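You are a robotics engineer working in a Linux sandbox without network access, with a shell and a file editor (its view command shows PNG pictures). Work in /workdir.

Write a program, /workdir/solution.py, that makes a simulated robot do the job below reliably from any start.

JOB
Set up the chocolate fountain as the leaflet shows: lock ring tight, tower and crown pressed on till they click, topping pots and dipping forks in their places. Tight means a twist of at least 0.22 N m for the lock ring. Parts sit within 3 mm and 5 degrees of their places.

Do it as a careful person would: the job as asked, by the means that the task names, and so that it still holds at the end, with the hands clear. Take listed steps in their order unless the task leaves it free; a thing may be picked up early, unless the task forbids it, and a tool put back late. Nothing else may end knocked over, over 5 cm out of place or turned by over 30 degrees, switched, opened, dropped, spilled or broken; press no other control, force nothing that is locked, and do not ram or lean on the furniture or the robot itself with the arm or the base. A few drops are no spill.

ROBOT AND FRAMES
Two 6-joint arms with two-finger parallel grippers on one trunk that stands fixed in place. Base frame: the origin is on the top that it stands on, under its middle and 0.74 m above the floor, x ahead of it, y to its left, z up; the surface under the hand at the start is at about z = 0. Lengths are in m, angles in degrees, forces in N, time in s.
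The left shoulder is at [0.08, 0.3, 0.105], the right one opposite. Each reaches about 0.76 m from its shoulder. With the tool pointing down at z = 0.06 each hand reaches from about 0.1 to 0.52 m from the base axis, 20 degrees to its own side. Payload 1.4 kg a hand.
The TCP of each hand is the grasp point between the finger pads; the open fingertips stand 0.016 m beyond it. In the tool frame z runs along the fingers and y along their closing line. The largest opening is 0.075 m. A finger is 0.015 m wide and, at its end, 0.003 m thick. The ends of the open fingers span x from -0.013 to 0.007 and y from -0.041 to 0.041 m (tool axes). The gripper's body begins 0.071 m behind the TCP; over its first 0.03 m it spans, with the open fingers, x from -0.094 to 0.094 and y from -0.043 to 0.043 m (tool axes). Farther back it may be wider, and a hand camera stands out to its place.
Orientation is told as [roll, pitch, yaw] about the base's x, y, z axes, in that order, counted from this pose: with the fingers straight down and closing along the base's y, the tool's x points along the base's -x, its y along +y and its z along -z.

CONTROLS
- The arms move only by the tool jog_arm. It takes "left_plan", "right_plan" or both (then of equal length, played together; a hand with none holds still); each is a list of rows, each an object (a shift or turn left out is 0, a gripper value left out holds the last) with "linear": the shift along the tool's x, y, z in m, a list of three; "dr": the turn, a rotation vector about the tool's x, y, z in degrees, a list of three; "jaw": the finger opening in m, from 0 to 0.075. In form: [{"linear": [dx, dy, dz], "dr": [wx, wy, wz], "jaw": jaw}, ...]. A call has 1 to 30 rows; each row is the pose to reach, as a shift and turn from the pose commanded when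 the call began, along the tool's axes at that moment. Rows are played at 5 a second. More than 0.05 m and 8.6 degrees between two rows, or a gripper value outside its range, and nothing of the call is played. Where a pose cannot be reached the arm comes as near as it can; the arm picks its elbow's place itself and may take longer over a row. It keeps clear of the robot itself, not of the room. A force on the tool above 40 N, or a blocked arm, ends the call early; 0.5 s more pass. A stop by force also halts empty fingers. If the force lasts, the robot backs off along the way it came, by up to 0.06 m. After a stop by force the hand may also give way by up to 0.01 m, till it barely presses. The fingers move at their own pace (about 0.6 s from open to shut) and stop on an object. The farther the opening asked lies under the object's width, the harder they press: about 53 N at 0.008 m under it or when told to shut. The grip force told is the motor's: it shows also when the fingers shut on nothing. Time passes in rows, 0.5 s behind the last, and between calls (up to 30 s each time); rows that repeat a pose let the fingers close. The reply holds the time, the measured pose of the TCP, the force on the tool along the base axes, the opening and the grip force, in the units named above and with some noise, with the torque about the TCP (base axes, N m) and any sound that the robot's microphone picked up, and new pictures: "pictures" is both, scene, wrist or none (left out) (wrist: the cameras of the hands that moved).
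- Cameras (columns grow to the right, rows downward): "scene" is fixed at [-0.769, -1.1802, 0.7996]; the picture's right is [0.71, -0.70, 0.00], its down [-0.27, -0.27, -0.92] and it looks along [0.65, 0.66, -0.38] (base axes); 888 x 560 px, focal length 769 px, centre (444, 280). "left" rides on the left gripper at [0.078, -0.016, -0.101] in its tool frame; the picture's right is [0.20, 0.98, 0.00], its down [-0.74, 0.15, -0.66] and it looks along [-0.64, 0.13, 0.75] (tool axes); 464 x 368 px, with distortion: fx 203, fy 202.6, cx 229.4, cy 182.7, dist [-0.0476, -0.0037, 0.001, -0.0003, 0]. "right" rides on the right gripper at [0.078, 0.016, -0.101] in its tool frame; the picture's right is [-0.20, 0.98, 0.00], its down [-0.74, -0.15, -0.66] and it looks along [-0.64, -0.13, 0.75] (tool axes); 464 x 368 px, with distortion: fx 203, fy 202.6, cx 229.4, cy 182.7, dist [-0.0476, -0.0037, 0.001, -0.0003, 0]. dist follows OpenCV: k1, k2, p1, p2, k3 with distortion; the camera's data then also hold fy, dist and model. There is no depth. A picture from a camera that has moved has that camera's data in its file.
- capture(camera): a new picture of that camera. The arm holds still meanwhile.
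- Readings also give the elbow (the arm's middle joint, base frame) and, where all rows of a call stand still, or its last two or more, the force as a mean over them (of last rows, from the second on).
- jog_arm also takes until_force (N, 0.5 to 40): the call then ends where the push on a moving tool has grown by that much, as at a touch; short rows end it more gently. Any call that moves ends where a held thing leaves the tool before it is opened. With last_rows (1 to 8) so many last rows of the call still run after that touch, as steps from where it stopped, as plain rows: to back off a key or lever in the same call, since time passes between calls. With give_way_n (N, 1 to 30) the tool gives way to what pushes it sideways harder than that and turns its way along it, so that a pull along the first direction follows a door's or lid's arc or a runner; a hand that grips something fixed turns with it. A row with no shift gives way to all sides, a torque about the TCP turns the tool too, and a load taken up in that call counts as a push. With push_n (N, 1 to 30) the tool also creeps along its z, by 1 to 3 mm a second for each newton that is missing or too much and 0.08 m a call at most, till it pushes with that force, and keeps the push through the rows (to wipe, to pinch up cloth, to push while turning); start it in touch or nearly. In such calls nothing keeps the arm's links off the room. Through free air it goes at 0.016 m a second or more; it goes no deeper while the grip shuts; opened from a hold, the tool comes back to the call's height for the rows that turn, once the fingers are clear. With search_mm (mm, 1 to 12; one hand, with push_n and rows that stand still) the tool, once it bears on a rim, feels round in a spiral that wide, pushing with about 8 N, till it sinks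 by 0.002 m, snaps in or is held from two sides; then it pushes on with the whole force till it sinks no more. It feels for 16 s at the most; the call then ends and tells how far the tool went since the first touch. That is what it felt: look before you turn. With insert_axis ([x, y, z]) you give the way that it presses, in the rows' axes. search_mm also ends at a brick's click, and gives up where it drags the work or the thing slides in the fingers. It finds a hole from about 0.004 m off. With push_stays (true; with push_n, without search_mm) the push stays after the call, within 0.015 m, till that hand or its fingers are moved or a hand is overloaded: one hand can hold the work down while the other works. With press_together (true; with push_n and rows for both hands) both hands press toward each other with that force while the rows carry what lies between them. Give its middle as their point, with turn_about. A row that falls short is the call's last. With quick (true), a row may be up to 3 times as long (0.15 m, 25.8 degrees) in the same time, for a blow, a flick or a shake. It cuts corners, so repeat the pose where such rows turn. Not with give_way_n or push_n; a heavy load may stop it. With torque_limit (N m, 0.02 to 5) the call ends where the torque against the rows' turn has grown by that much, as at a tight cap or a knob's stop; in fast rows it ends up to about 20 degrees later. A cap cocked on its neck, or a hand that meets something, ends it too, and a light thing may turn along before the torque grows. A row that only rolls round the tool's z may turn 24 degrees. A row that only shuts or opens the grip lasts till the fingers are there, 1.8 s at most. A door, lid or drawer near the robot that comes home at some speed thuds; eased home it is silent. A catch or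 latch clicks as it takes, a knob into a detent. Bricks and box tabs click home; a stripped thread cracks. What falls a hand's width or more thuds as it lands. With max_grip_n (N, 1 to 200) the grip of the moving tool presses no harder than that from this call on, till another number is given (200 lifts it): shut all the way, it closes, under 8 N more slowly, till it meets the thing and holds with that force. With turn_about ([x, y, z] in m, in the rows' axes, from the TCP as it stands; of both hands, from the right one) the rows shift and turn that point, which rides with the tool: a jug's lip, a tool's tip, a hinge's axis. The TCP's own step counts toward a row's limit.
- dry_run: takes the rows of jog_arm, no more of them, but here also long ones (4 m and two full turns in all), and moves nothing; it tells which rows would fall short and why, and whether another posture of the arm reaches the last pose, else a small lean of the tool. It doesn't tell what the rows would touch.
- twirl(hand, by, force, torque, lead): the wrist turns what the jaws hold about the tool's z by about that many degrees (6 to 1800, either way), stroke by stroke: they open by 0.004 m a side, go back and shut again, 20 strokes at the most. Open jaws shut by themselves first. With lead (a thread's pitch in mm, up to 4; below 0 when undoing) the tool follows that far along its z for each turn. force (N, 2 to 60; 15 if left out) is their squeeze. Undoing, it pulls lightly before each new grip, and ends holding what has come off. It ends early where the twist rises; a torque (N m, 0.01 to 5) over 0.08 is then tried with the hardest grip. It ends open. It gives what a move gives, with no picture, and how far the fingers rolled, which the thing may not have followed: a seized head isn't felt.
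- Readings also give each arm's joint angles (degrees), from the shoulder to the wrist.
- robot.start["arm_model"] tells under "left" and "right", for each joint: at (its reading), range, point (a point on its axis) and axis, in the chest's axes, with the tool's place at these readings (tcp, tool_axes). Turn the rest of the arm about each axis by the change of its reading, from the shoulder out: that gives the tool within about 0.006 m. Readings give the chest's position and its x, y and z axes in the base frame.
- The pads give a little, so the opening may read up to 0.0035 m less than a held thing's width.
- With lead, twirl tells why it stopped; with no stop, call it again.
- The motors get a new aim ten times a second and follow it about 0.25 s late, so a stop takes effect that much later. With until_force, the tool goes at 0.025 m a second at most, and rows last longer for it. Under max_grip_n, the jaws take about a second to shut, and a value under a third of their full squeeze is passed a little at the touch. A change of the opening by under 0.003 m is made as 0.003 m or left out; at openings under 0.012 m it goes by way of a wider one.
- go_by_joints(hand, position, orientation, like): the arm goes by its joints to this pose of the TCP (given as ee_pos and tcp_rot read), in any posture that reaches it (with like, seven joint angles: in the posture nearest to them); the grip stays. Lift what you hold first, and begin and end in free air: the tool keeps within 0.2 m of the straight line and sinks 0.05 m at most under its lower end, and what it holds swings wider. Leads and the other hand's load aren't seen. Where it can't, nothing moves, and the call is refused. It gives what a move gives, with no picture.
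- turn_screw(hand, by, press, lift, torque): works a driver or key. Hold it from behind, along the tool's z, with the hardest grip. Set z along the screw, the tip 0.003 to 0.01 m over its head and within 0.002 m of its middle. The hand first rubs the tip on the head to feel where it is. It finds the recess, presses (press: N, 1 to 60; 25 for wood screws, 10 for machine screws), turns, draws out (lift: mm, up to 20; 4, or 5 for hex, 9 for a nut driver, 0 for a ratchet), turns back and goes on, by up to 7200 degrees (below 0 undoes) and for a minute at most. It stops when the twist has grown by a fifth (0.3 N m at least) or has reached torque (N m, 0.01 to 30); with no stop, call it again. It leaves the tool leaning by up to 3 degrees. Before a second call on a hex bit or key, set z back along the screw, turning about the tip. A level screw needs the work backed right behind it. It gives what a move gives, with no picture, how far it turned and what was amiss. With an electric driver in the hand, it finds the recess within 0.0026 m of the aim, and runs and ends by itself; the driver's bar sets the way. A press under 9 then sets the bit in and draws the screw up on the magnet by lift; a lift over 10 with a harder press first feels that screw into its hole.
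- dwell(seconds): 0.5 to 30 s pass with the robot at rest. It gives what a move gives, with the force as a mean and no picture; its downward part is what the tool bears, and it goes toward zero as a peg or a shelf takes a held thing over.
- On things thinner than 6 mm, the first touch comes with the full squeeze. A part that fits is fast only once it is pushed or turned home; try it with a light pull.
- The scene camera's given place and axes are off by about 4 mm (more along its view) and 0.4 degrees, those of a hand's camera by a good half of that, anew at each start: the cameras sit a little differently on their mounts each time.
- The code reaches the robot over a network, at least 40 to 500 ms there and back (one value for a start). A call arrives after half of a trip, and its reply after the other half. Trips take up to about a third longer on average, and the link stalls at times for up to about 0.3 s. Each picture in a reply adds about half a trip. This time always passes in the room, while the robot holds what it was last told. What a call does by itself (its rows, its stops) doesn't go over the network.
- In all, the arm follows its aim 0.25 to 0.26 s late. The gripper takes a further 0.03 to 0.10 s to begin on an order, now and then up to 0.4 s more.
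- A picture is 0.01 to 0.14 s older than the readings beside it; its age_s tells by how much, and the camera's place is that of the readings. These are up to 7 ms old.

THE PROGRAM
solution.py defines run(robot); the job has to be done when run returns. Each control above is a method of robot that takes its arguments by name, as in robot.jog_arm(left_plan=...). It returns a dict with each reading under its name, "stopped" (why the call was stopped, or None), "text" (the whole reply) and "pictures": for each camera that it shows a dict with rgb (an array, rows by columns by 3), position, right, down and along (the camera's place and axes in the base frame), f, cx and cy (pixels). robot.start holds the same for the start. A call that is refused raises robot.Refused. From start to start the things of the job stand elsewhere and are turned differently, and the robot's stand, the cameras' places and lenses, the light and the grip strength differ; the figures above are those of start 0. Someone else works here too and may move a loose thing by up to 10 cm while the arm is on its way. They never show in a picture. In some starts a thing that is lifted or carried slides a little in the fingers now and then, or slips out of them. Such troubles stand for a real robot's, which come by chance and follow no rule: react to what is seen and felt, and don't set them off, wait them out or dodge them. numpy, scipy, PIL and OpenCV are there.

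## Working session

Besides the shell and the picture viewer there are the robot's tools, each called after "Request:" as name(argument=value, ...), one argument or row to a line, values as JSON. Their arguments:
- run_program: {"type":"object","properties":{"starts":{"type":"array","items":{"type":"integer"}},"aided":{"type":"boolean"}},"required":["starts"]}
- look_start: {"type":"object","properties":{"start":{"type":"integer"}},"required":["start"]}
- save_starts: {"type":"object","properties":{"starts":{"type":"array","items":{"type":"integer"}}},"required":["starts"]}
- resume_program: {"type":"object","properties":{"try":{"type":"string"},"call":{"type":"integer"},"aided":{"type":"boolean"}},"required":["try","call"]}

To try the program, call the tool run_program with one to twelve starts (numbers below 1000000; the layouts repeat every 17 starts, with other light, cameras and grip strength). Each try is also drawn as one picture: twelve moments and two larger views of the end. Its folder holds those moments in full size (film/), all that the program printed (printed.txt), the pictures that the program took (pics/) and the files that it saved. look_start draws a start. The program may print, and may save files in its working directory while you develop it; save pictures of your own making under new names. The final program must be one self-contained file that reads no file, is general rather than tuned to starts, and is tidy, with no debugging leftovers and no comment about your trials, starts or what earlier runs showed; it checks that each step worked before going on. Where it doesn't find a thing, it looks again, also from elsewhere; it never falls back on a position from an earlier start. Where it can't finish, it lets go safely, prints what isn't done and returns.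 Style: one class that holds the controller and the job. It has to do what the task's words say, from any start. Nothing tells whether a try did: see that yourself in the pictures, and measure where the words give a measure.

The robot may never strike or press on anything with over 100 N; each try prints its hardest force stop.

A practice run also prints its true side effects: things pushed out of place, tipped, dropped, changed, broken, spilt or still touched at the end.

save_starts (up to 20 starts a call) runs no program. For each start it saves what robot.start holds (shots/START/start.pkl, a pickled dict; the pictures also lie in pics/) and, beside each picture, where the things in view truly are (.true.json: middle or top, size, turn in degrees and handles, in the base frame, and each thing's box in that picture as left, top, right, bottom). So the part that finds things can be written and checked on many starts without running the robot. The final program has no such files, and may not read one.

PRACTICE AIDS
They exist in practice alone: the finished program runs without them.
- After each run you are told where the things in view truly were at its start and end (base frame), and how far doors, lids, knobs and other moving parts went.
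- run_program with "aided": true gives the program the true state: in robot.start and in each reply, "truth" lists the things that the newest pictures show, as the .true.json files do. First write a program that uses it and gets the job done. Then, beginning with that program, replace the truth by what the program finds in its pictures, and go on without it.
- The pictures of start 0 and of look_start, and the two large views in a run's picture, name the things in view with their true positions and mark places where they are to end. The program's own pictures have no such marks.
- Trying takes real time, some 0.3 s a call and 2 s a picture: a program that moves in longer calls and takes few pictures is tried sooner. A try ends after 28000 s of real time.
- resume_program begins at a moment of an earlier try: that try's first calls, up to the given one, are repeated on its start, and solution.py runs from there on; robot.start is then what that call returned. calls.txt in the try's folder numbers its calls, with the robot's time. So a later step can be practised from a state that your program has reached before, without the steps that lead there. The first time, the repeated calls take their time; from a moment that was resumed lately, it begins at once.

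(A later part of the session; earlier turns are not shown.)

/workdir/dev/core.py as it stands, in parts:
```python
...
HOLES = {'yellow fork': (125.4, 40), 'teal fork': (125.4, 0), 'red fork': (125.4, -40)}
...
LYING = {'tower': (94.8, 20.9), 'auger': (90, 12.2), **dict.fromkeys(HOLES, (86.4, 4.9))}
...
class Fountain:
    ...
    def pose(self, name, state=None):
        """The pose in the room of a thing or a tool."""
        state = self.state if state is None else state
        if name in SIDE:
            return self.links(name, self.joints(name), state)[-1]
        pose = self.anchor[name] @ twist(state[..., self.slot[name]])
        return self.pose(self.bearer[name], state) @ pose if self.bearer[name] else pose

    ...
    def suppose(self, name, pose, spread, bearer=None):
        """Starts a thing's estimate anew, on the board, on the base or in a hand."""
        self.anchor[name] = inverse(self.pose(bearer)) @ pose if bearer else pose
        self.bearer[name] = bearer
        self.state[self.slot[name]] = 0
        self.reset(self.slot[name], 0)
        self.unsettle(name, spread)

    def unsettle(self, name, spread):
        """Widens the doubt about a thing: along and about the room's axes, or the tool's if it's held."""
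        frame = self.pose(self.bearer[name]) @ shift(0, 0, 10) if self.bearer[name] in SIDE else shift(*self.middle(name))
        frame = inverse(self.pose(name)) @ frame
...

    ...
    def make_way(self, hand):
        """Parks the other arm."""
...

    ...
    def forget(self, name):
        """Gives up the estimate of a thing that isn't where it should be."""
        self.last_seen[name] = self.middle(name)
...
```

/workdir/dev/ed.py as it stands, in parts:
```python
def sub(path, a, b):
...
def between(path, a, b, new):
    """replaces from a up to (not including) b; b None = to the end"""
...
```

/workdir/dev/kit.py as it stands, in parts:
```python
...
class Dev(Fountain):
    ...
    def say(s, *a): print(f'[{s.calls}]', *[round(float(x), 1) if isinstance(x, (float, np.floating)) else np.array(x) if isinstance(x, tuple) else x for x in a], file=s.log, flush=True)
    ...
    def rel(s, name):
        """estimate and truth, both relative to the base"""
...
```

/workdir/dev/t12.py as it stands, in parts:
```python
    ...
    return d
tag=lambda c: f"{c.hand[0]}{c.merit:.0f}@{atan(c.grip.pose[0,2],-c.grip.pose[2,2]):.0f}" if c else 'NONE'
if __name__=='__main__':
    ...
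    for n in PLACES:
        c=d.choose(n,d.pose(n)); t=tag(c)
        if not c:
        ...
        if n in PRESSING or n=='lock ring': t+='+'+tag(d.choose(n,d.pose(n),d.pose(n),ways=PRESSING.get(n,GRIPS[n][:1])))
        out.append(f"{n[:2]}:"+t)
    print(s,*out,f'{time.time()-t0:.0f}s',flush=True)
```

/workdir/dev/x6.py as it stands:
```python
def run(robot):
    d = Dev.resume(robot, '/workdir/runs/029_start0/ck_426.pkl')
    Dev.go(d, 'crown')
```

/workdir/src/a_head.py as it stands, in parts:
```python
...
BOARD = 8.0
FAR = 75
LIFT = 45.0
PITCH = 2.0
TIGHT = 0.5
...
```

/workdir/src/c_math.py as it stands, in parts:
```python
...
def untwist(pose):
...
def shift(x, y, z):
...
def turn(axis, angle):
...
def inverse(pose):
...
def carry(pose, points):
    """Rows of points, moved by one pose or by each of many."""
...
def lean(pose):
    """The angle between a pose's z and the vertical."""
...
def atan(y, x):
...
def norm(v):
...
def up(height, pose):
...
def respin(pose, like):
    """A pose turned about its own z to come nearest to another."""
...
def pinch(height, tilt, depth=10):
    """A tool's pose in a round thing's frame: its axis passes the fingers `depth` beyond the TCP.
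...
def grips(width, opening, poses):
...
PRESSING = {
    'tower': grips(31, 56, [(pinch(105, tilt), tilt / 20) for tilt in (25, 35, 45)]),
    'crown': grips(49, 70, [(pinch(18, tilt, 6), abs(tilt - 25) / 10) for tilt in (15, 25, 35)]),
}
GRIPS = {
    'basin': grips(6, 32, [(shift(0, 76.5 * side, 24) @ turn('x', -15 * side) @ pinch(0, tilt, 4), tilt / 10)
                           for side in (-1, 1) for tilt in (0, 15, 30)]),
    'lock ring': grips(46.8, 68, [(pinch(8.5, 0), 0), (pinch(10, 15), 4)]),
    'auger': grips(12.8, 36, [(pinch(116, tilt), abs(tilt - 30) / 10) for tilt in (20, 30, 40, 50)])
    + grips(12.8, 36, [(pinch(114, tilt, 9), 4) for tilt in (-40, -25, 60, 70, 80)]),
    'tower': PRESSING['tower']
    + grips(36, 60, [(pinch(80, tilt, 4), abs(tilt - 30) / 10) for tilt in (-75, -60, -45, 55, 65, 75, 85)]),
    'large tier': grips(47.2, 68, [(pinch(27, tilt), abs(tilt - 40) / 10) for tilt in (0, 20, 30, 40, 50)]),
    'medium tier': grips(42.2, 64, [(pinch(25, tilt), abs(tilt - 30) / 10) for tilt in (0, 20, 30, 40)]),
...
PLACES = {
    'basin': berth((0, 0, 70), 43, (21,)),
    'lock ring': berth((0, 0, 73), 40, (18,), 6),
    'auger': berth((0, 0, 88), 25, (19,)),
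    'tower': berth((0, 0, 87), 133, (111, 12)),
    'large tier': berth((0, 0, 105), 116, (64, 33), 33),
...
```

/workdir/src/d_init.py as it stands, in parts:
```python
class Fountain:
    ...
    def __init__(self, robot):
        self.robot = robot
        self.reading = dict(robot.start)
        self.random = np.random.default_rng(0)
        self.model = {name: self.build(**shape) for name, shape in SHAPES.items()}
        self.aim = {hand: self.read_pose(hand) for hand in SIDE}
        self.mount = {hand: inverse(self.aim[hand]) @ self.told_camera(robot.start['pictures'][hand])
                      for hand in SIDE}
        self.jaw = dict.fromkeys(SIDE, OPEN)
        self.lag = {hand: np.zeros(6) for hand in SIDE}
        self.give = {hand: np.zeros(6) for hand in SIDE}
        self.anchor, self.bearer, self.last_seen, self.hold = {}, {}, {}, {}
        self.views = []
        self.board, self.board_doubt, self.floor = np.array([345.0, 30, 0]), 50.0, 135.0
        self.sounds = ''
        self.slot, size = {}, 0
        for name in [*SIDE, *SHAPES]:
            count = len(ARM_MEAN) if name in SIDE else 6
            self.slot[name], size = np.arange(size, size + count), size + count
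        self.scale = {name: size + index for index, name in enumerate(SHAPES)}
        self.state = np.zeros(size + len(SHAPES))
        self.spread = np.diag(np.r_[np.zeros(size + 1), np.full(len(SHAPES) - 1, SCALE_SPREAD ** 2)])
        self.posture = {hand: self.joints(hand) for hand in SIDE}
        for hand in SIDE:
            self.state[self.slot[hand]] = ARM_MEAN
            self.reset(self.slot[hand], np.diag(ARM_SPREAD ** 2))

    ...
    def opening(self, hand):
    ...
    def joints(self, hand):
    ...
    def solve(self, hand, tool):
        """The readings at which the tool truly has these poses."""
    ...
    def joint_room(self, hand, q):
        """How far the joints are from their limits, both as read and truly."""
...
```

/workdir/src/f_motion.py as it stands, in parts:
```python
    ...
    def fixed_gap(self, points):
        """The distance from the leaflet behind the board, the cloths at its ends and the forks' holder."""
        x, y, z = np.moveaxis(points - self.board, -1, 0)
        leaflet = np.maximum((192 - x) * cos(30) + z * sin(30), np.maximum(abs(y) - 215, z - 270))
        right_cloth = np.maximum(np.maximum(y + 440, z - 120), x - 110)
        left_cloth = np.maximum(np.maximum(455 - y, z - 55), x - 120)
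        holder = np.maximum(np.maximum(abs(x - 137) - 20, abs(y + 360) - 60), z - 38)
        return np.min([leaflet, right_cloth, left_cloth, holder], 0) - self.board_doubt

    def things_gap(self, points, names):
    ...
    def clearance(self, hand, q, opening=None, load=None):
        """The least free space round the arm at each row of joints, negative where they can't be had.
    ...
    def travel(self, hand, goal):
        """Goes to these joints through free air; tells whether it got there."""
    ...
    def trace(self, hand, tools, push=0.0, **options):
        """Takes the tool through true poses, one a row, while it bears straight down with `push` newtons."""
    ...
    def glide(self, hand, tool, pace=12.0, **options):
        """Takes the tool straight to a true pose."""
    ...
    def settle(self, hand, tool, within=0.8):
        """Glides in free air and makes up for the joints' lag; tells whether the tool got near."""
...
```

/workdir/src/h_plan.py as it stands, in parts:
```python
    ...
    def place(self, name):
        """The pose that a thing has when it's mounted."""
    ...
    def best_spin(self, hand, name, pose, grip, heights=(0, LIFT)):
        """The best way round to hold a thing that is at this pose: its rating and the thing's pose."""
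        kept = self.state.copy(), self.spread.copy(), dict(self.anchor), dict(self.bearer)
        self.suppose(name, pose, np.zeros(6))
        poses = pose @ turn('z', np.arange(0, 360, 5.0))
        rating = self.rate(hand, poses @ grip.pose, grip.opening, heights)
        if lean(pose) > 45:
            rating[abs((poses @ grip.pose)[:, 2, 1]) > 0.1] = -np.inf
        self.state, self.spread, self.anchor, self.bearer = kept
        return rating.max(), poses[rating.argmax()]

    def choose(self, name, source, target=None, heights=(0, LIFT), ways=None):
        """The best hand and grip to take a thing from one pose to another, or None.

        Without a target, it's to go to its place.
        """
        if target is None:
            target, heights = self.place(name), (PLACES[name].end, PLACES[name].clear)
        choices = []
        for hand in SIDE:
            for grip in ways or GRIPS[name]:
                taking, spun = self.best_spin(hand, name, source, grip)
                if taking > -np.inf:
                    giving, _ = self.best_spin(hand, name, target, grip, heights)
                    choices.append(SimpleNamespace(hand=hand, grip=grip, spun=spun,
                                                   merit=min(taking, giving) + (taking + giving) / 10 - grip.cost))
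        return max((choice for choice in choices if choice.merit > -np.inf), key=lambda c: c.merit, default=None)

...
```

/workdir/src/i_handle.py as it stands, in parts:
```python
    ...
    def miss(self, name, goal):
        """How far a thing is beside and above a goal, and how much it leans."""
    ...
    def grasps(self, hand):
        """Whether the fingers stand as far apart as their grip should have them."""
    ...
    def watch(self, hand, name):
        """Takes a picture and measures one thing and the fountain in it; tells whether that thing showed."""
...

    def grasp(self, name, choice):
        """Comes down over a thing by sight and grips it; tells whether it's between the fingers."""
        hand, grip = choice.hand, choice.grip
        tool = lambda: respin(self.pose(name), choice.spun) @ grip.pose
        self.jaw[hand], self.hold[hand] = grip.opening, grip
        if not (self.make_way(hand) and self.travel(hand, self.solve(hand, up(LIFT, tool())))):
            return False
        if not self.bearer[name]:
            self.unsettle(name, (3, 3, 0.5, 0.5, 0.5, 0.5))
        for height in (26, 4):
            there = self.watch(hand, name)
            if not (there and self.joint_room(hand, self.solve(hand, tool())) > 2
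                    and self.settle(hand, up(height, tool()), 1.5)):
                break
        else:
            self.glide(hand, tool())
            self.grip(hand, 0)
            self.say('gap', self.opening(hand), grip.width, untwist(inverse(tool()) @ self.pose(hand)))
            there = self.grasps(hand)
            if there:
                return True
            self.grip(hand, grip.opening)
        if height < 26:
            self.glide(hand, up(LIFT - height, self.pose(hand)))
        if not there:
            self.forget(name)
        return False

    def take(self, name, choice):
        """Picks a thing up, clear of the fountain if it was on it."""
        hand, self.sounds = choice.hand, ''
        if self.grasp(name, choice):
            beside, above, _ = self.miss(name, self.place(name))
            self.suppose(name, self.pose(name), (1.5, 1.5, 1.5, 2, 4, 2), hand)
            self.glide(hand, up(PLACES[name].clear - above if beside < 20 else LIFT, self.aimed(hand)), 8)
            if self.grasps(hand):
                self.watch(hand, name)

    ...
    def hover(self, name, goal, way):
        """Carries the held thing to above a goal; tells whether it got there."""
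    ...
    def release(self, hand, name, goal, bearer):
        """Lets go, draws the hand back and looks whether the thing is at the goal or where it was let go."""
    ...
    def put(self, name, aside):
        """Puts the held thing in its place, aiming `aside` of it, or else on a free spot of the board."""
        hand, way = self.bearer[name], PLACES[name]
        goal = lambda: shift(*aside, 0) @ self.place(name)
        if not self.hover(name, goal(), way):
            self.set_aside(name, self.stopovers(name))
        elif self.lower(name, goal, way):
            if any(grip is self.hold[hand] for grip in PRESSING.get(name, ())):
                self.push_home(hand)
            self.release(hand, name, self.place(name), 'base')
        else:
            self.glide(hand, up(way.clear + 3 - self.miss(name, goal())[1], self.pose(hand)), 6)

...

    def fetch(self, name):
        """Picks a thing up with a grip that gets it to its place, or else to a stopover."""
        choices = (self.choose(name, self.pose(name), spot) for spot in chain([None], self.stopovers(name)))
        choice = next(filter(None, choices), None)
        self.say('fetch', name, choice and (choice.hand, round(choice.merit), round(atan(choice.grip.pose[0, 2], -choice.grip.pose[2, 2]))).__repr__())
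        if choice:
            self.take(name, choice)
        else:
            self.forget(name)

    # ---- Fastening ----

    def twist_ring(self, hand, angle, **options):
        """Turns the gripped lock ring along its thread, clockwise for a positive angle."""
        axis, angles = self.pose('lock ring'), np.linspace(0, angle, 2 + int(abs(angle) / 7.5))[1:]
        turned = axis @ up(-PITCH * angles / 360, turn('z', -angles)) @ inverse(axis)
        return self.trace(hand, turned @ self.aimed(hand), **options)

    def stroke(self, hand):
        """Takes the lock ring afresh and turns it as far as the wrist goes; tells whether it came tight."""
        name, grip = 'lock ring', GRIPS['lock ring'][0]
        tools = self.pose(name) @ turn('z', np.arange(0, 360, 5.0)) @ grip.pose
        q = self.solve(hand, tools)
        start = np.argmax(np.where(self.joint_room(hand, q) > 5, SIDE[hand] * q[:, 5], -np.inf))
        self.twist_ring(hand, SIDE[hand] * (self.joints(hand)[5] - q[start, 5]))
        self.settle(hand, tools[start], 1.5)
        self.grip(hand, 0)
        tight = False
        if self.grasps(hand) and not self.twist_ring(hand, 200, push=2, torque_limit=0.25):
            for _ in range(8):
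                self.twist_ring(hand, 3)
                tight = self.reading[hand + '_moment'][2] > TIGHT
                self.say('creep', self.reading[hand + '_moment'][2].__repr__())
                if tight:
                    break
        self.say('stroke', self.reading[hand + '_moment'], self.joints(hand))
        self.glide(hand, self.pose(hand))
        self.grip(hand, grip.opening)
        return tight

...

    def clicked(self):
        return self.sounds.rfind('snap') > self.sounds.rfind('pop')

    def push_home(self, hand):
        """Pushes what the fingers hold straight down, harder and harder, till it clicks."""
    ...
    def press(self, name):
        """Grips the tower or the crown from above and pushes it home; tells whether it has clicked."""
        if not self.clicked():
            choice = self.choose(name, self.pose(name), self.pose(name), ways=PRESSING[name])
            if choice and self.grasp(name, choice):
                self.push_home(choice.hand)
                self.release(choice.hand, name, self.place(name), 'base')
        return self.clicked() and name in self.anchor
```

```bash
cd /workdir; python - <<'E'
import sys; sys.path.insert(0,'dev')
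from ed import *
sub('src/c_math.py', '''    + grips(36, 60, [(pinch(80, tilt, 4), abs(tilt - 30) / 10) for tilt in (-75, -60, -45, 55, 65, 75, 85)]),
''', '''    + [grip for height, width in ((20, 46), (50, 41), (80, 36), (107, 31))
       for grip in grips(width, width + 22, [(pinch(height, tilt, 6), abs(tilt - 45) / 15 + abs(height - 75) / 20)
                                             for tilt in (-110, -95, -75, -60, 55, 65, 75, 85, 95, 110, 125)])],
''')
between('src/h_plan.py', "    def choose(", None, '''    def sift(self, name, pose, choices, heights=(0, LIFT)):
        """Those choices of a hand and a grip that also do for a thing at this pose, the best first."""
        kept = []
        for choice in choices:
            rating, spun = self.best_spin(choice.hand, name, pose, choice.grip, heights)
            ratings = choice.ratings + [rating]
            if rating > -np.inf:
                kept.append(SimpleNamespace(hand=choice.hand, grip=choice.grip, ratings=ratings,
                                            spun=choice.spun if choice.ratings else spun,
                                            merit=min(ratings) + sum(ratings) / 10 - choice.grip.cost))
        return sorted(kept, key=lambda choice: -choice.merit)

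    def choices(self, name, pose, ways=None, heights=(0, LIFT)):
        """The hands and grips that can hold a thing at this pose, the best first."""
        return self.sift(name, pose, [SimpleNamespace(hand=hand, grip=grip, ratings=[])
                                      for hand in SIDE for grip in ways or GRIPS[name]], heights)

    def stopovers(self, name):
        """Free poses on the board from which one grip takes a thing to its place with ease."""
        way, model = PLACES[name], self.model[name]
        final = self.choices(name, self.place(name), heights=(way.end, way.clear))
        lying = name in HOLES or (name in LYING and lean(self.pose(name)) > 45)
        attitudes = [pose for pose, _ in self.attitudes(name, True)[::4]] if lying else [shift(0, 0, BOARD)]
        spots = self.board + np.mgrid[-130:131:20, -360:361:20, 0:1].reshape(3, -1).T
        poses = shift(*spots.T)[:, None] @ np.array(attitudes)
        points = carry(poses, model.points[::len(model.points) // 24])
        others = [other for other in self.anchor if other != name]
        room = np.minimum(self.things_gap(points, others), self.fixed_gap(points)).min((1, 2))
        room[(abs(points - self.board)[..., :2] > BOARD_HALF).any((1, 2, 3))] = 0
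        merit = np.minimum(room, 45) - norm(spots - (350, 0, 0)) / 15
        for _ in range(3 if lying else 12):
            best = np.argmax(np.where(room > 5, merit, -np.inf))
            room[norm(spots - spots[best]) < 45] = 0
            onward = [(choice.merit, index) for index, pose in enumerate(poses[best])
                      for choice in self.sift(name, pose, final)[:1]]
            yield from (poses[best, index] for ease, index in sorted(onward, reverse=True) if ease > EASY)

    def plan(self, name):
        """The hand and grip that take a thing to its place, or to a stopover if that is awkward; or None."""
        way = PLACES[name]
        first = self.choices(name, self.pose(name))
        best = self.sift(name, self.place(name), first, (way.end, way.clear))[:1]
        self.detour = False
        if first and not (best and best[0].merit > EASY - 4):
            for spot in self.stopovers(name):
                for choice in self.sift(name, spot, first)[:1]:
                    if not best or choice.merit > best[0].merit + 4:
                        self.detour = True
                        return choice
        return best[0] if best else None
''')
sub('src/h_plan.py', "> 0.1] = -np.inf", "> 0.3] = -np.inf\n            rating -= 15 * abs((poses @ grip.pose)[:, 2, 1])")
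sub('src/a_head.py', "FAR = 75\n", "BOARD_HALF = (170, 430)\nFAR = 75\nEASY = 11\n")
sub('src/d_init.py', "        self.sounds = ''\n", "        self.sounds, self.detour = '', False\n")
sub('src/f_motion.py', "        return np.min([leaflet, right_cloth, left_cloth, holder], 0)", "        peg = np.maximum(np.hypot(x - 65, y + 135) - 3, z - 23)\n        return np.min([leaflet, right_cloth, left_cloth, holder, peg], 0)")
between('src/i_handle.py', "    def fetch(", "    # ---- Fastening", '''    def fetch(self, name):
        choice = self.plan(name)
        self.say('fetch', name, self.detour, choice and repr((choice.hand, round(choice.merit), round(atan(choice.grip.pose[0, 2], -choice.grip.pose[2, 2])), choice.grip.width)))
        if choice:
            self.take(name, choice)
        else:
            self.forget(name)

''')
sub('src/i_handle.py', "        if not self.hover(name, goal(), way):\n", "        if self.detour or not self.hover(name, goal(), way):\n            self.detour = False\n")
between('src/i_handle.py', "    def stroke(", "    def clicked(", '''    def swing(self, hand):
        """The tool's poses in the longest clockwise stroke that a hand can give the lock ring."""
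        grip = GRIPS['lock ring'][0]
        tools = self.pose('lock ring') @ turn('z', -np.arange(0, 720, 7.5)) @ grip.pose
        q = self.solve(hand, tools)
        unable = (self.joint_room(hand, q) < 4) | (self.clearance(hand, q, grip.opening) < 0)
        return max(np.split(tools, np.flatnonzero(unable)), key=len)[1:30]

    def stroke(self, hand):
        """Takes the lock ring afresh and turns it as far as the wrist goes; tells whether it came tight."""
        tools = self.swing(hand)
        now = np.argmin(norm(untwist(inverse(self.pose(hand)) @ tools)[:, 3:]))
        self.trace(hand, tools[now::-1])
        self.settle(hand, tools[0], 1.5)
        self.grip(hand, 0)
        tight = False
        if self.grasps(hand) and not self.twist_ring(hand, 7.5 * (len(tools) - 1), push=2, torque_limit=0.25):
            for _ in range(8):
                self.twist_ring(hand, 3)
                tight = self.reading[hand + '_moment'][2] > TIGHT
                self.say('creep', repr(self.reading[hand + '_moment'][2]))
                if tight:
                    break
        self.say('stroke', len(tools), self.reading[hand + '_moment'], self.joints(hand), self.rel('lock ring'))
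        self.glide(hand, self.pose(hand))
        self.grip(hand, self.hold[hand].opening)
        return tight

    def tighten(self, name):
        """Screws the lock ring down; tells whether it's tight on the basin."""
        choices = self.choices(name, self.pose(name), GRIPS[name][:1])
        choice = max(choices, key=lambda choice: len(self.swing(choice.hand)) + choice.merit / 4, default=None)
        if not (choice and self.reach(name, choice)):
            return False
        hand, tight = choice.hand, False
        for _ in range(14):
            tight = self.stroke(hand)
            self.unsettle(name, (0.2, 0.2, 1, 0.2, 0.2, 0))
            self.unsettle('base', (0.5, 0.5, 0, 0, 0, 0.5))
            if not self.watch(hand, name) or tight:
                break
        self.glide(hand, up(LIFT, self.pose(hand)))
        return tight and self.miss(name, self.place(name))[1] < 3

''')
sub('src/i_handle.py', "2 + int(abs(angle) / 7.5))[1:]", "2 + int(angle / 7.6))[1:]")
sub('src/i_handle.py', '''            choice = self.choose(name, self.pose(name), self.pose(name), ways=PRESSING[name])
            if choice and self.grasp(name, choice):
                self.push_home(choice.hand)
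                self.release(choice.hand, name, self.place(name), 'base')
''', '''            choices = self.choices(name, self.pose(name), PRESSING[name])
            if choices and self.grasp(name, choices[0]):
                self.push_home(choices[0].hand)
                self.release(choices[0].hand, name, self.place(name), 'base')
''')
between('src/i_handle.py', "    def grasp(", "    def take(", '''    def reach(self, name, choice):
        """Brings the open fingers down round a thing by sight; tells whether they got there."""
        hand, grip = choice.hand, choice.grip
        tool = lambda: respin(self.pose(name), choice.spun) @ grip.pose
        self.jaw[hand], self.hold[hand] = grip.opening, grip
        if not (self.make_way(hand) and self.travel(hand, self.solve(hand, up(LIFT, tool())))):
            return False
        if not self.bearer[name]:
            self.unsettle(name, (3, 3, 0.5, 0.5, 0.5, 0.5))
        for height in (26, 4):
            there = self.watch(hand, name)
            if not (there and self.joint_room(hand, self.solve(hand, tool())) > 2
                    and self.settle(hand, up(height, tool()), 1.5)):
                self.glide(hand, up(LIFT - height, self.pose(hand)))
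                if not there:
                    self.forget(name)
                return False
        return self.glide(hand, tool())

    def grasp(self, name, choice):
        """Grips a thing; tells whether it's between the fingers."""
        hand = choice.hand
        if not self.reach(name, choice):
            return False
        self.grip(hand, 0)
        self.say('gap', self.opening(hand), choice.grip.width, untwist(inverse(respin(self.pose(name), choice.spun) @ choice.grip.pose) @ self.pose(hand)))
        if self.grasps(hand):
            return True
        self.grip(hand, choice.grip.opening)
        self.glide(hand, up(LIFT, self.pose(hand)))
        self.forget(name)
        return False

''')
between('dev/t12.py', "        c=d.choose(n,d.pose(n)); t=tag(c)", "        out.append(", '''        c=d.plan(n); t=tag(c)
        if d.detour:
            spot=next(p for p in d.stopovers(n) if d.sift(n,p,[c])); d.suppose(n,spot,np.zeros(6)); t=f"[{t}>{tag(d.plan(n))}]"
        d.suppose(n,d.place(n),np.zeros(6),'base')
        if n in PRESSING: t+='+'+tag(d.choices(n,d.pose(n),PRESSING[n])[0])
        if n=='lock ring': t+='+'+'/'.join(str(len(d.swing(h))) for h in SIDE)
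''')
sub('dev/t12.py', '''c.grip.pose[2,2]):.0f}" if''', '''c.grip.pose[2,2]):.0f}"+(f"w{c.grip.width}" if c.grip.width in (31,36,41,46) else '') if''')
E
dev/mk.sh dev/x6.py; cd dev; export OMP_NUM_THREADS=1 OPENBLAS_NUM_THREADS=1; (python t12.py 0 1 2 3 4 5 6 7 8 > /tmp/a.txt 2>&1 &  python t12.py 9 10 11 12 13 14 15 16 > /tmp/b.txt 2>&1; wait); cat /tmp/a.txt /tmp/b.txt
```

```text
0 ba:l23@0 lo:l20@15+29/29 au:r24@30 to:r9@-60w36+l20@35w31 la:r21@30 me:r15@40 sm:r24@30 cr:l23@35+l21@35 wh:l19@30 pi:l20@30 ye:r23@15 te:r22@15 re:r22@15 6s
1 ba:l23@0 lo:l20@15+29/3 au:l24@30 to:[l4@125w36>l21@85w36]+r20@35w31 la:l21@30 me:r15@40 sm:r23@40 cr:l23@35+l21@35 wh:l22@0 pi:l9@30 ye:r22@30 te:r22@30 re:r21@30 25s
2 ba:l23@0 lo:r20@15+29/29 au:r24@30 to:r12@-60w36+r20@35w31 la:r21@30 me:r15@40 sm:r24@30 cr:l23@35+r21@35 wh:l21@-15 pi:l20@-15 ye:r23@15 te:r22@15 re:r22@15 7s
3 ba:l23@0 lo:l20@0+29/12 au:r24@30 to:[l12@-75w41>l19@75w36]+r20@35w31 la:l20@40 me:r15@40 sm:r23@30 cr:l23@35+r21@35 wh:l23@0 pi:[l20@30>l22@0] ye:r22@30 te:r15@45 re:r16@60 28s
4 ba:l23@0 lo:l16@0+29/29 au:r24@30 to:r14@95w36+l20@35w31 la:r21@30 me:r15@40 sm:r24@30 cr:l23@35+l21@35 wh:l21@-15 pi:l20@40 ye:r23@15 te:r22@15 re:r22@15 7s
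5 ba:l23@0 lo:l19@15+29/29 au:r24@30 to:l14@85w41+r20@35w31 la:r21@30 me:r15@40 sm:r24@30 cr:l22@35+r21@35 wh:l21@0 pi:l20@30 ye:r23@15 te:r22@30 re:r22@15 6s
6 ba:l23@0 lo:l21@0+29/9 au:r24@30 to:[l14@125w41>l20@85w36]+r20@35w31 la:l21@30 me:r15@40 sm:r23@40 cr:l23@35+r21@35 wh:l21@-15 pi:l17@40 ye:r23@15 te:r22@15 re:r23@15 25s
7 ba:l23@0 lo:l20@0+29/29 au:r24@30 to:r9@-75w31+l20@35w31 la:r21@30 me:r15@40 sm:r24@30 cr:l22@35+l21@35 wh:l20@-15 pi:l22@0 ye:r23@15 te:r23@15 re:r23@15 6s
8 ba:l23@0 lo:l20@15+29/29 au:r24@30 to:r23@55w36+l20@35w31 la:r21@30 me:r15@40 sm:r24@30 cr:[r10@0>r22@35]+l21@35 wh:l20@-15 pi:l20@30 ye:r23@15 te:r22@15 re:r22@15 8s
9 ba:l23@0 lo:l20@15+29/29 au:r24@30 to:[l-10@-60w46>l20@75w36]+r20@35w31 la:r19@30 me:r16@40 sm:r24@30 cr:[l19@0>l23@35]+r21@35 wh:l19@40 pi:l21@30 ye:r23@15 te:r22@15 re:r22@15 29s
10 ba:l23@0 lo:l20@15+29/29 au:r24@30 to:r18@85w36+l20@35w31 la:l21@30 me:r15@40 sm:r24@30 cr:l23@35+l21@35 wh:l22@0 pi:l20@-15 ye:r21@30 te:r22@30 re:r21@30 7s
11 ba:l23@0 lo:l20@15+29/29 au:r24@30 to:r11@-60w36+l20@35w31 la:r21@30 me:r15@40 sm:r24@30 cr:r23@35+l21@35 wh:l19@30 pi:l20@30 ye:r23@15 te:r22@15 re:r22@15 6s
12 ba:l23@0 lo:r20@15+29/29 au:r24@30 to:r12@-60w36+r20@35w31 la:r19@30 me:r16@40 sm:r24@30 cr:l23@35+r21@35 wh:l21@-15 pi:l21@30 ye:r23@15 te:r22@15 re:r22@15 7s
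13 ba:l23@0 lo:r20@15+29/29 au:r24@30 to:[r7@125w46>l19@85w36]+l20@35w31 la:r21@30 me:r15@40 sm:r24@30 cr:r23@35+l21@35 wh:l23@0 pi:l11@0 ye:r22@30 te:r18@30 re:r18@30 61s
14 ba:l23@0 lo:l21@0+29/29 au:r24@30 to:r19@85w36+l20@35w31 la:r21@30 me:r15@40 sm:r24@30 cr:l23@35+l21@35 wh:l18@40 pi:l20@30 ye:r23@15 te:r23@15 re:r22@15 7s
15 ba:l23@0 lo:r19@15+3/29 au:r24@30 to:[r11@-95w36>l20@85w36]+l20@35w31 la:r21@30 me:[r9@0>r21@30] sm:r24@30 cr:l23@35+r21@35 wh:l20@40 pi:l19@30 ye:r21@30 te:r22@30 re:r22@30 29s
16 ba:l23@0 lo:l20@15+29/29 au:r24@30 to:r17@85w41+r20@35w31 la:r21@30 me:r15@40 sm:r24@30 cr:l23@35+r21@35 wh:l20@0 pi:[l21@30>r21@0] ye:r22@30 te:r21@30 re:r21@30 8s
```

```bash
cd /workdir; ls; wc -l src/*.py dev/*.py; cat src/a_head.py src/c_math.py
```

```text
dev
pics
runs
shots
solution.py
src
start0
v
    46 src/a_head.py
    46 src/b_shapes.py
   137 src/c_math.py
   220 src/d_init.py
   254 src/e_vision.py
   228 src/f_motion.py
   190 src/g_find.py
    80 src/h_plan.py
   264 src/i_handle.py
    27 src/j_job.py
  1492 dev/core.py
    86 dev/devkit.py
     5 dev/ed.py
    58 dev/fitshape.py
   177 dev/geo0.py
    41 dev/kin.py
  1578 dev/kit.py
    16 dev/lay.py
     8 dev/lay2.py
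    35 dev/lib0.py
   136 dev/lib1.py
    54 dev/off.py
    19 dev/sheet.py
     8 dev/show.py
    24 dev/t1.py
    16 dev/t10.py
    14 dev/t11.py
    30 dev/t12.py
     9 dev/t13.py
    22 dev/t14.py
    21 dev/t15.py
    16 dev/t16.py
    17 dev/t2.py
    27 dev/t3.py
    24 dev/t4.py
     6 dev/t5.py
    36 dev/t6.py
    29 dev/t7.py
    13 dev/t8.py
    11 dev/t9.py
    47 dev/vis0.py
    13 dev/x1.py
    26 dev/x2.py
    11 dev/x3.py
    24 dev/x4.py
    29 dev/x5.py
     3 dev/x6.py
  5673 total
"""Sets up the chocolate fountain in the leaflet's order.

Lengths are in mm, angles in degrees and poses are 4 x 4 matrices. Every thing
has a shape model whose edges are fitted to the hand cameras' pictures. One
Kalman filter turns these fits into the things' poses and the arms' errors.
"""
from itertools import chain
from types import SimpleNamespace

import cv2
import numpy as np
from scipy.sparse.csgraph import dijkstra
from scipy.spatial.transform import Rotation

SIDE = {'left': 1, 'right': -1}
UPPER_ARM, FOREARM, ELBOW_BEND, WRIST = 264.0, 252.24, 13.76, 74.0
TCP = (44.0, 0.0, 166.4)
JOINT_LOW = np.array([-148, -88, 26, -88, 2, -118])
JOINT_HIGH = np.array([173, 118, 175, 88, 178, 118])
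GIVE = np.array([0.75, 0.78, 0.75, 2, 4, 6])  # degrees per N m
MAST = ((50, 0, 0), (-120, 0, 550))
OPEN = 75.0
BOARD = 8.0
BOARD_HALF = (170, 430)
FAR = 75
EASY = 11
LIFT = 45.0
PITCH = 2.0
TIGHT = 0.5
PARKED = np.array([-15, -35, 85, 70, 90, 0.0])
CELLS = np.mgrid[100:640:40, -560:580:40].reshape(2, -1).T

# An arm's errors in the filter: joint offsets, sag of four joints per N m, the
# foot's pose, the camera's pose, and what is left over at the present posture.
OFFSETS, SAG, FOOT, MOUNT, REST = (slice(0, 6), slice(6, 10), slice(10, 16),
                                   slice(16, 22), slice(22, 28))
ARM_MEAN = np.r_[np.zeros(6), 0.05, 0.1, 0.35, 1.0, np.zeros(18)]
ARM_SPREAD = np.r_[0.7, 1, 1, 3, 3, 3, 0.06, 0.12, 0.3, 0.5, 6, 4, 3, 0.5, 0.7, 0.3,
                   2, 2, 2, 0.3, 0.3, 0.3, 0.6, 0.6, 0.6, 0.15, 0.15, 0.15]
SCALE_SPREAD = 0.6  # per cent, of how large a thing looks

# A finger in slices along the tool's z: z, least x, thickness.
FINGER = ((16, -7, 3), (8, -13, 4.5), (0, -20, 6), (-10, -31, 8.5), (-20, -42, 12),
          (-33, -60, 17), (-45, -100, 22), (-58, -100, 25), (-70, -48, 25))
FINGER_EDGE = 6.0

def twist(v):
    """Poses from rows of a shift and a rotation vector."""
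    v = np.asarray(v, float)
    pose = shift(v[..., 0], v[..., 1], v[..., 2])
    turns = Rotation.from_rotvec(v[..., 3:].reshape(-1, 3), degrees=True)
    pose[..., :3, :3] = turns.as_matrix().reshape(v.shape[:-1] + (3, 3))
    return pose


def untwist(pose):
    turns = Rotation.from_matrix(pose[..., :3, :3].reshape(-1, 3, 3)).as_rotvec(degrees=True)
    return np.concatenate([pose[..., :3, 3], turns.reshape(pose.shape[:-2] + (3,))], -1)


def shift(x, y, z):
    pose = np.tile(np.eye(4), np.broadcast(x, y, z).shape + (1, 1))
    pose[..., 0, 3], pose[..., 1, 3], pose[..., 2, 3] = x, y, z
    return pose


def turn(axis, angle):
    i, j = {'x': (1, 2), 'y': (2, 0), 'z': (0, 1)}[axis]
    pose = np.tile(np.eye(4), np.shape(angle) + (1, 1))
    pose[..., i, i] = pose[..., j, j] = cos(angle)
    pose[..., j, i], pose[..., i, j] = sin(angle), -sin(angle)
    return pose


def inverse(pose):
    back = pose.copy()
    back[..., :3, :3] = np.swapaxes(pose[..., :3, :3], -1, -2)
    back[..., :3, 3] = -np.einsum('...ji,...j->...i', pose[..., :3, :3], pose[..., :3, 3])
    return back


def carry(pose, points):
    """Rows of points, moved by one pose or by each of many."""
    return points @ np.swapaxes(pose[..., :3, :3], -1, -2) + pose[..., None, :3, 3]


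def lean(pose):
    """The angle between a pose's z and the vertical."""
    return np.degrees(np.arccos(np.clip(pose[..., 2, 2], -1, 1)))


def sin(angle):
    return np.sin(np.radians(angle))


def cos(angle):
    return np.cos(np.radians(angle))


def atan(y, x):
    return np.degrees(np.arctan2(y, x))


def norm(v):
    return np.sqrt(np.einsum('...i,...i', v, v))


def to_segment(points, a, b):
    a, along = np.asarray(a, float), np.subtract(b, a)
    share = np.clip((points - a) @ along / (along @ along), 0, 1)
    return norm(points - a - share[..., None] * along)



def up(height, pose):
    return shift(0, 0, height) @ pose


def respin(pose, like):
    """A pose turned about its own z to come nearest to another."""
    between = inverse(pose) @ like
    return pose @ turn('z', atan(between[1, 0] - between[0, 1], between[0, 0] + between[1, 1]))


def pinch(height, tilt, depth=10):
    """A tool's pose in a round thing's frame: its axis passes the fingers `depth` beyond the TCP.

    A positive tilt lowers the camera's side.
    """
    return shift(0, 0, height) @ turn('y', 180 - tilt) @ shift(0, 0, -depth)


def grips(width, opening, poses):
    return [SimpleNamespace(width=width, opening=opening, pose=pose, cost=cost) for pose, cost in poses]


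# The ways to take each thing, with what speaks against each.
PRESSING = {
    'tower': grips(31, 56, [(pinch(105, tilt), tilt / 20) for tilt in (25, 35, 45)]),
    'crown': grips(49, 70, [(pinch(18, tilt, 6), abs(tilt - 25) / 10) for tilt in (15, 25, 35)]),
}
GRIPS = {
    'basin': grips(6, 32, [(shift(0, 76.5 * side, 24) @ turn('x', -15 * side) @ pinch(0, tilt, 4), tilt / 10)
                           for side in (-1, 1) for tilt in (0, 15, 30)]),
    'lock ring': grips(46.8, 68, [(pinch(8.5, 0), 0), (pinch(10, 15), 4)]),
    'auger': grips(12.8, 36, [(pinch(116, tilt), abs(tilt - 30) / 10) for tilt in (20, 30, 40, 50)])
    + grips(12.8, 36, [(pinch(114, tilt, 9), 4) for tilt in (-40, -25, 60, 70, 80)]),
    'tower': PRESSING['tower']
    + [grip for height, width in ((20, 46), (50, 41), (80, 36), (107, 31))
       for grip in grips(width, width + 22, [(pinch(height, tilt, 6), abs(tilt - 45) / 15 + abs(height - 75) / 20)
                                             for tilt in (-110, -95, -75, -60, 55, 65, 75, 85, 95, 110, 125)])],
    'large tier': grips(47.2, 68, [(pinch(27, tilt), abs(tilt - 40) / 10) for tilt in (0, 20, 30, 40, 50)]),
    'medium tier': grips(42.2, 64, [(pinch(25, tilt), abs(tilt - 30) / 10) for tilt in (0, 20, 30, 40)]),
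    'small tier': grips(37.4, 60, [(pinch(23, tilt), abs(tilt - 30) / 10) for tilt in (0, 20, 30, 40)]),
    'crown': PRESSING['crown'] + grips(49, 70, [(pinch(18, 0, 6), 3)]),
    **dict.fromkeys(SEATS, grips(47, 66, [(pinch(23, tilt, 8), abs(tilt) / 15) for tilt in (-15, 0, 15, 30, 40)])),
    **dict.fromkeys(HOLES, grips(12, 30, [(pinch(88, tilt, 6), abs(tilt) / 15) for tilt in (-20, 0, 15, 30, 45, 60)])
                    + grips(12, 30, [(pinch(82, tilt, 12), 6) for tilt in (-60, 65, 80)])),
}


def berth(at, clear, gates, end=0):
    """Where a thing goes, and heights above that: where it's free to go sideways, where it's
    lined up just over each narrow part, and where it's let go."""
    return SimpleNamespace(at=at, clear=clear, gates=gates, end=end)


# The places on the base, in the leaflet's order. A tier slides its last way by itself.
PLACES = {
    'basin': berth((0, 0, 70), 43, (21,)),
    'lock ring': berth((0, 0, 73), 40, (18,), 6),
    'auger': berth((0, 0, 88), 25, (19,)),
    'tower': berth((0, 0, 87), 133, (111, 12)),
    'large tier': berth((0, 0, 105), 116, (64, 33), 33),
    'medium tier': berth((0, 0, 137), 84, (59, 33), 33),
    'small tier': berth((0, 0, 169), 52, (28,), 28),
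    'crown': berth((0, 0, 199.3), 22, (12,)),
    **{name: berth((*at, 10), 20, (11,)) for name, at in SEATS.items()},
    **{name: berth((*at, 12.4), 46, (37,)) for name, at in HOLES.items()},
}
# Where to try a narrow part: how far aside, and at what angle to the camera's line of sight.
TRIALS = [(0, 0), (1.6, 0), (1.6, 180), (1.6, 90), (1.6, 270), (3.2, 0), (3.2, 180),
          (2.8, 55), (2.8, 235), (2.8, 125), (2.8, 305)]
```

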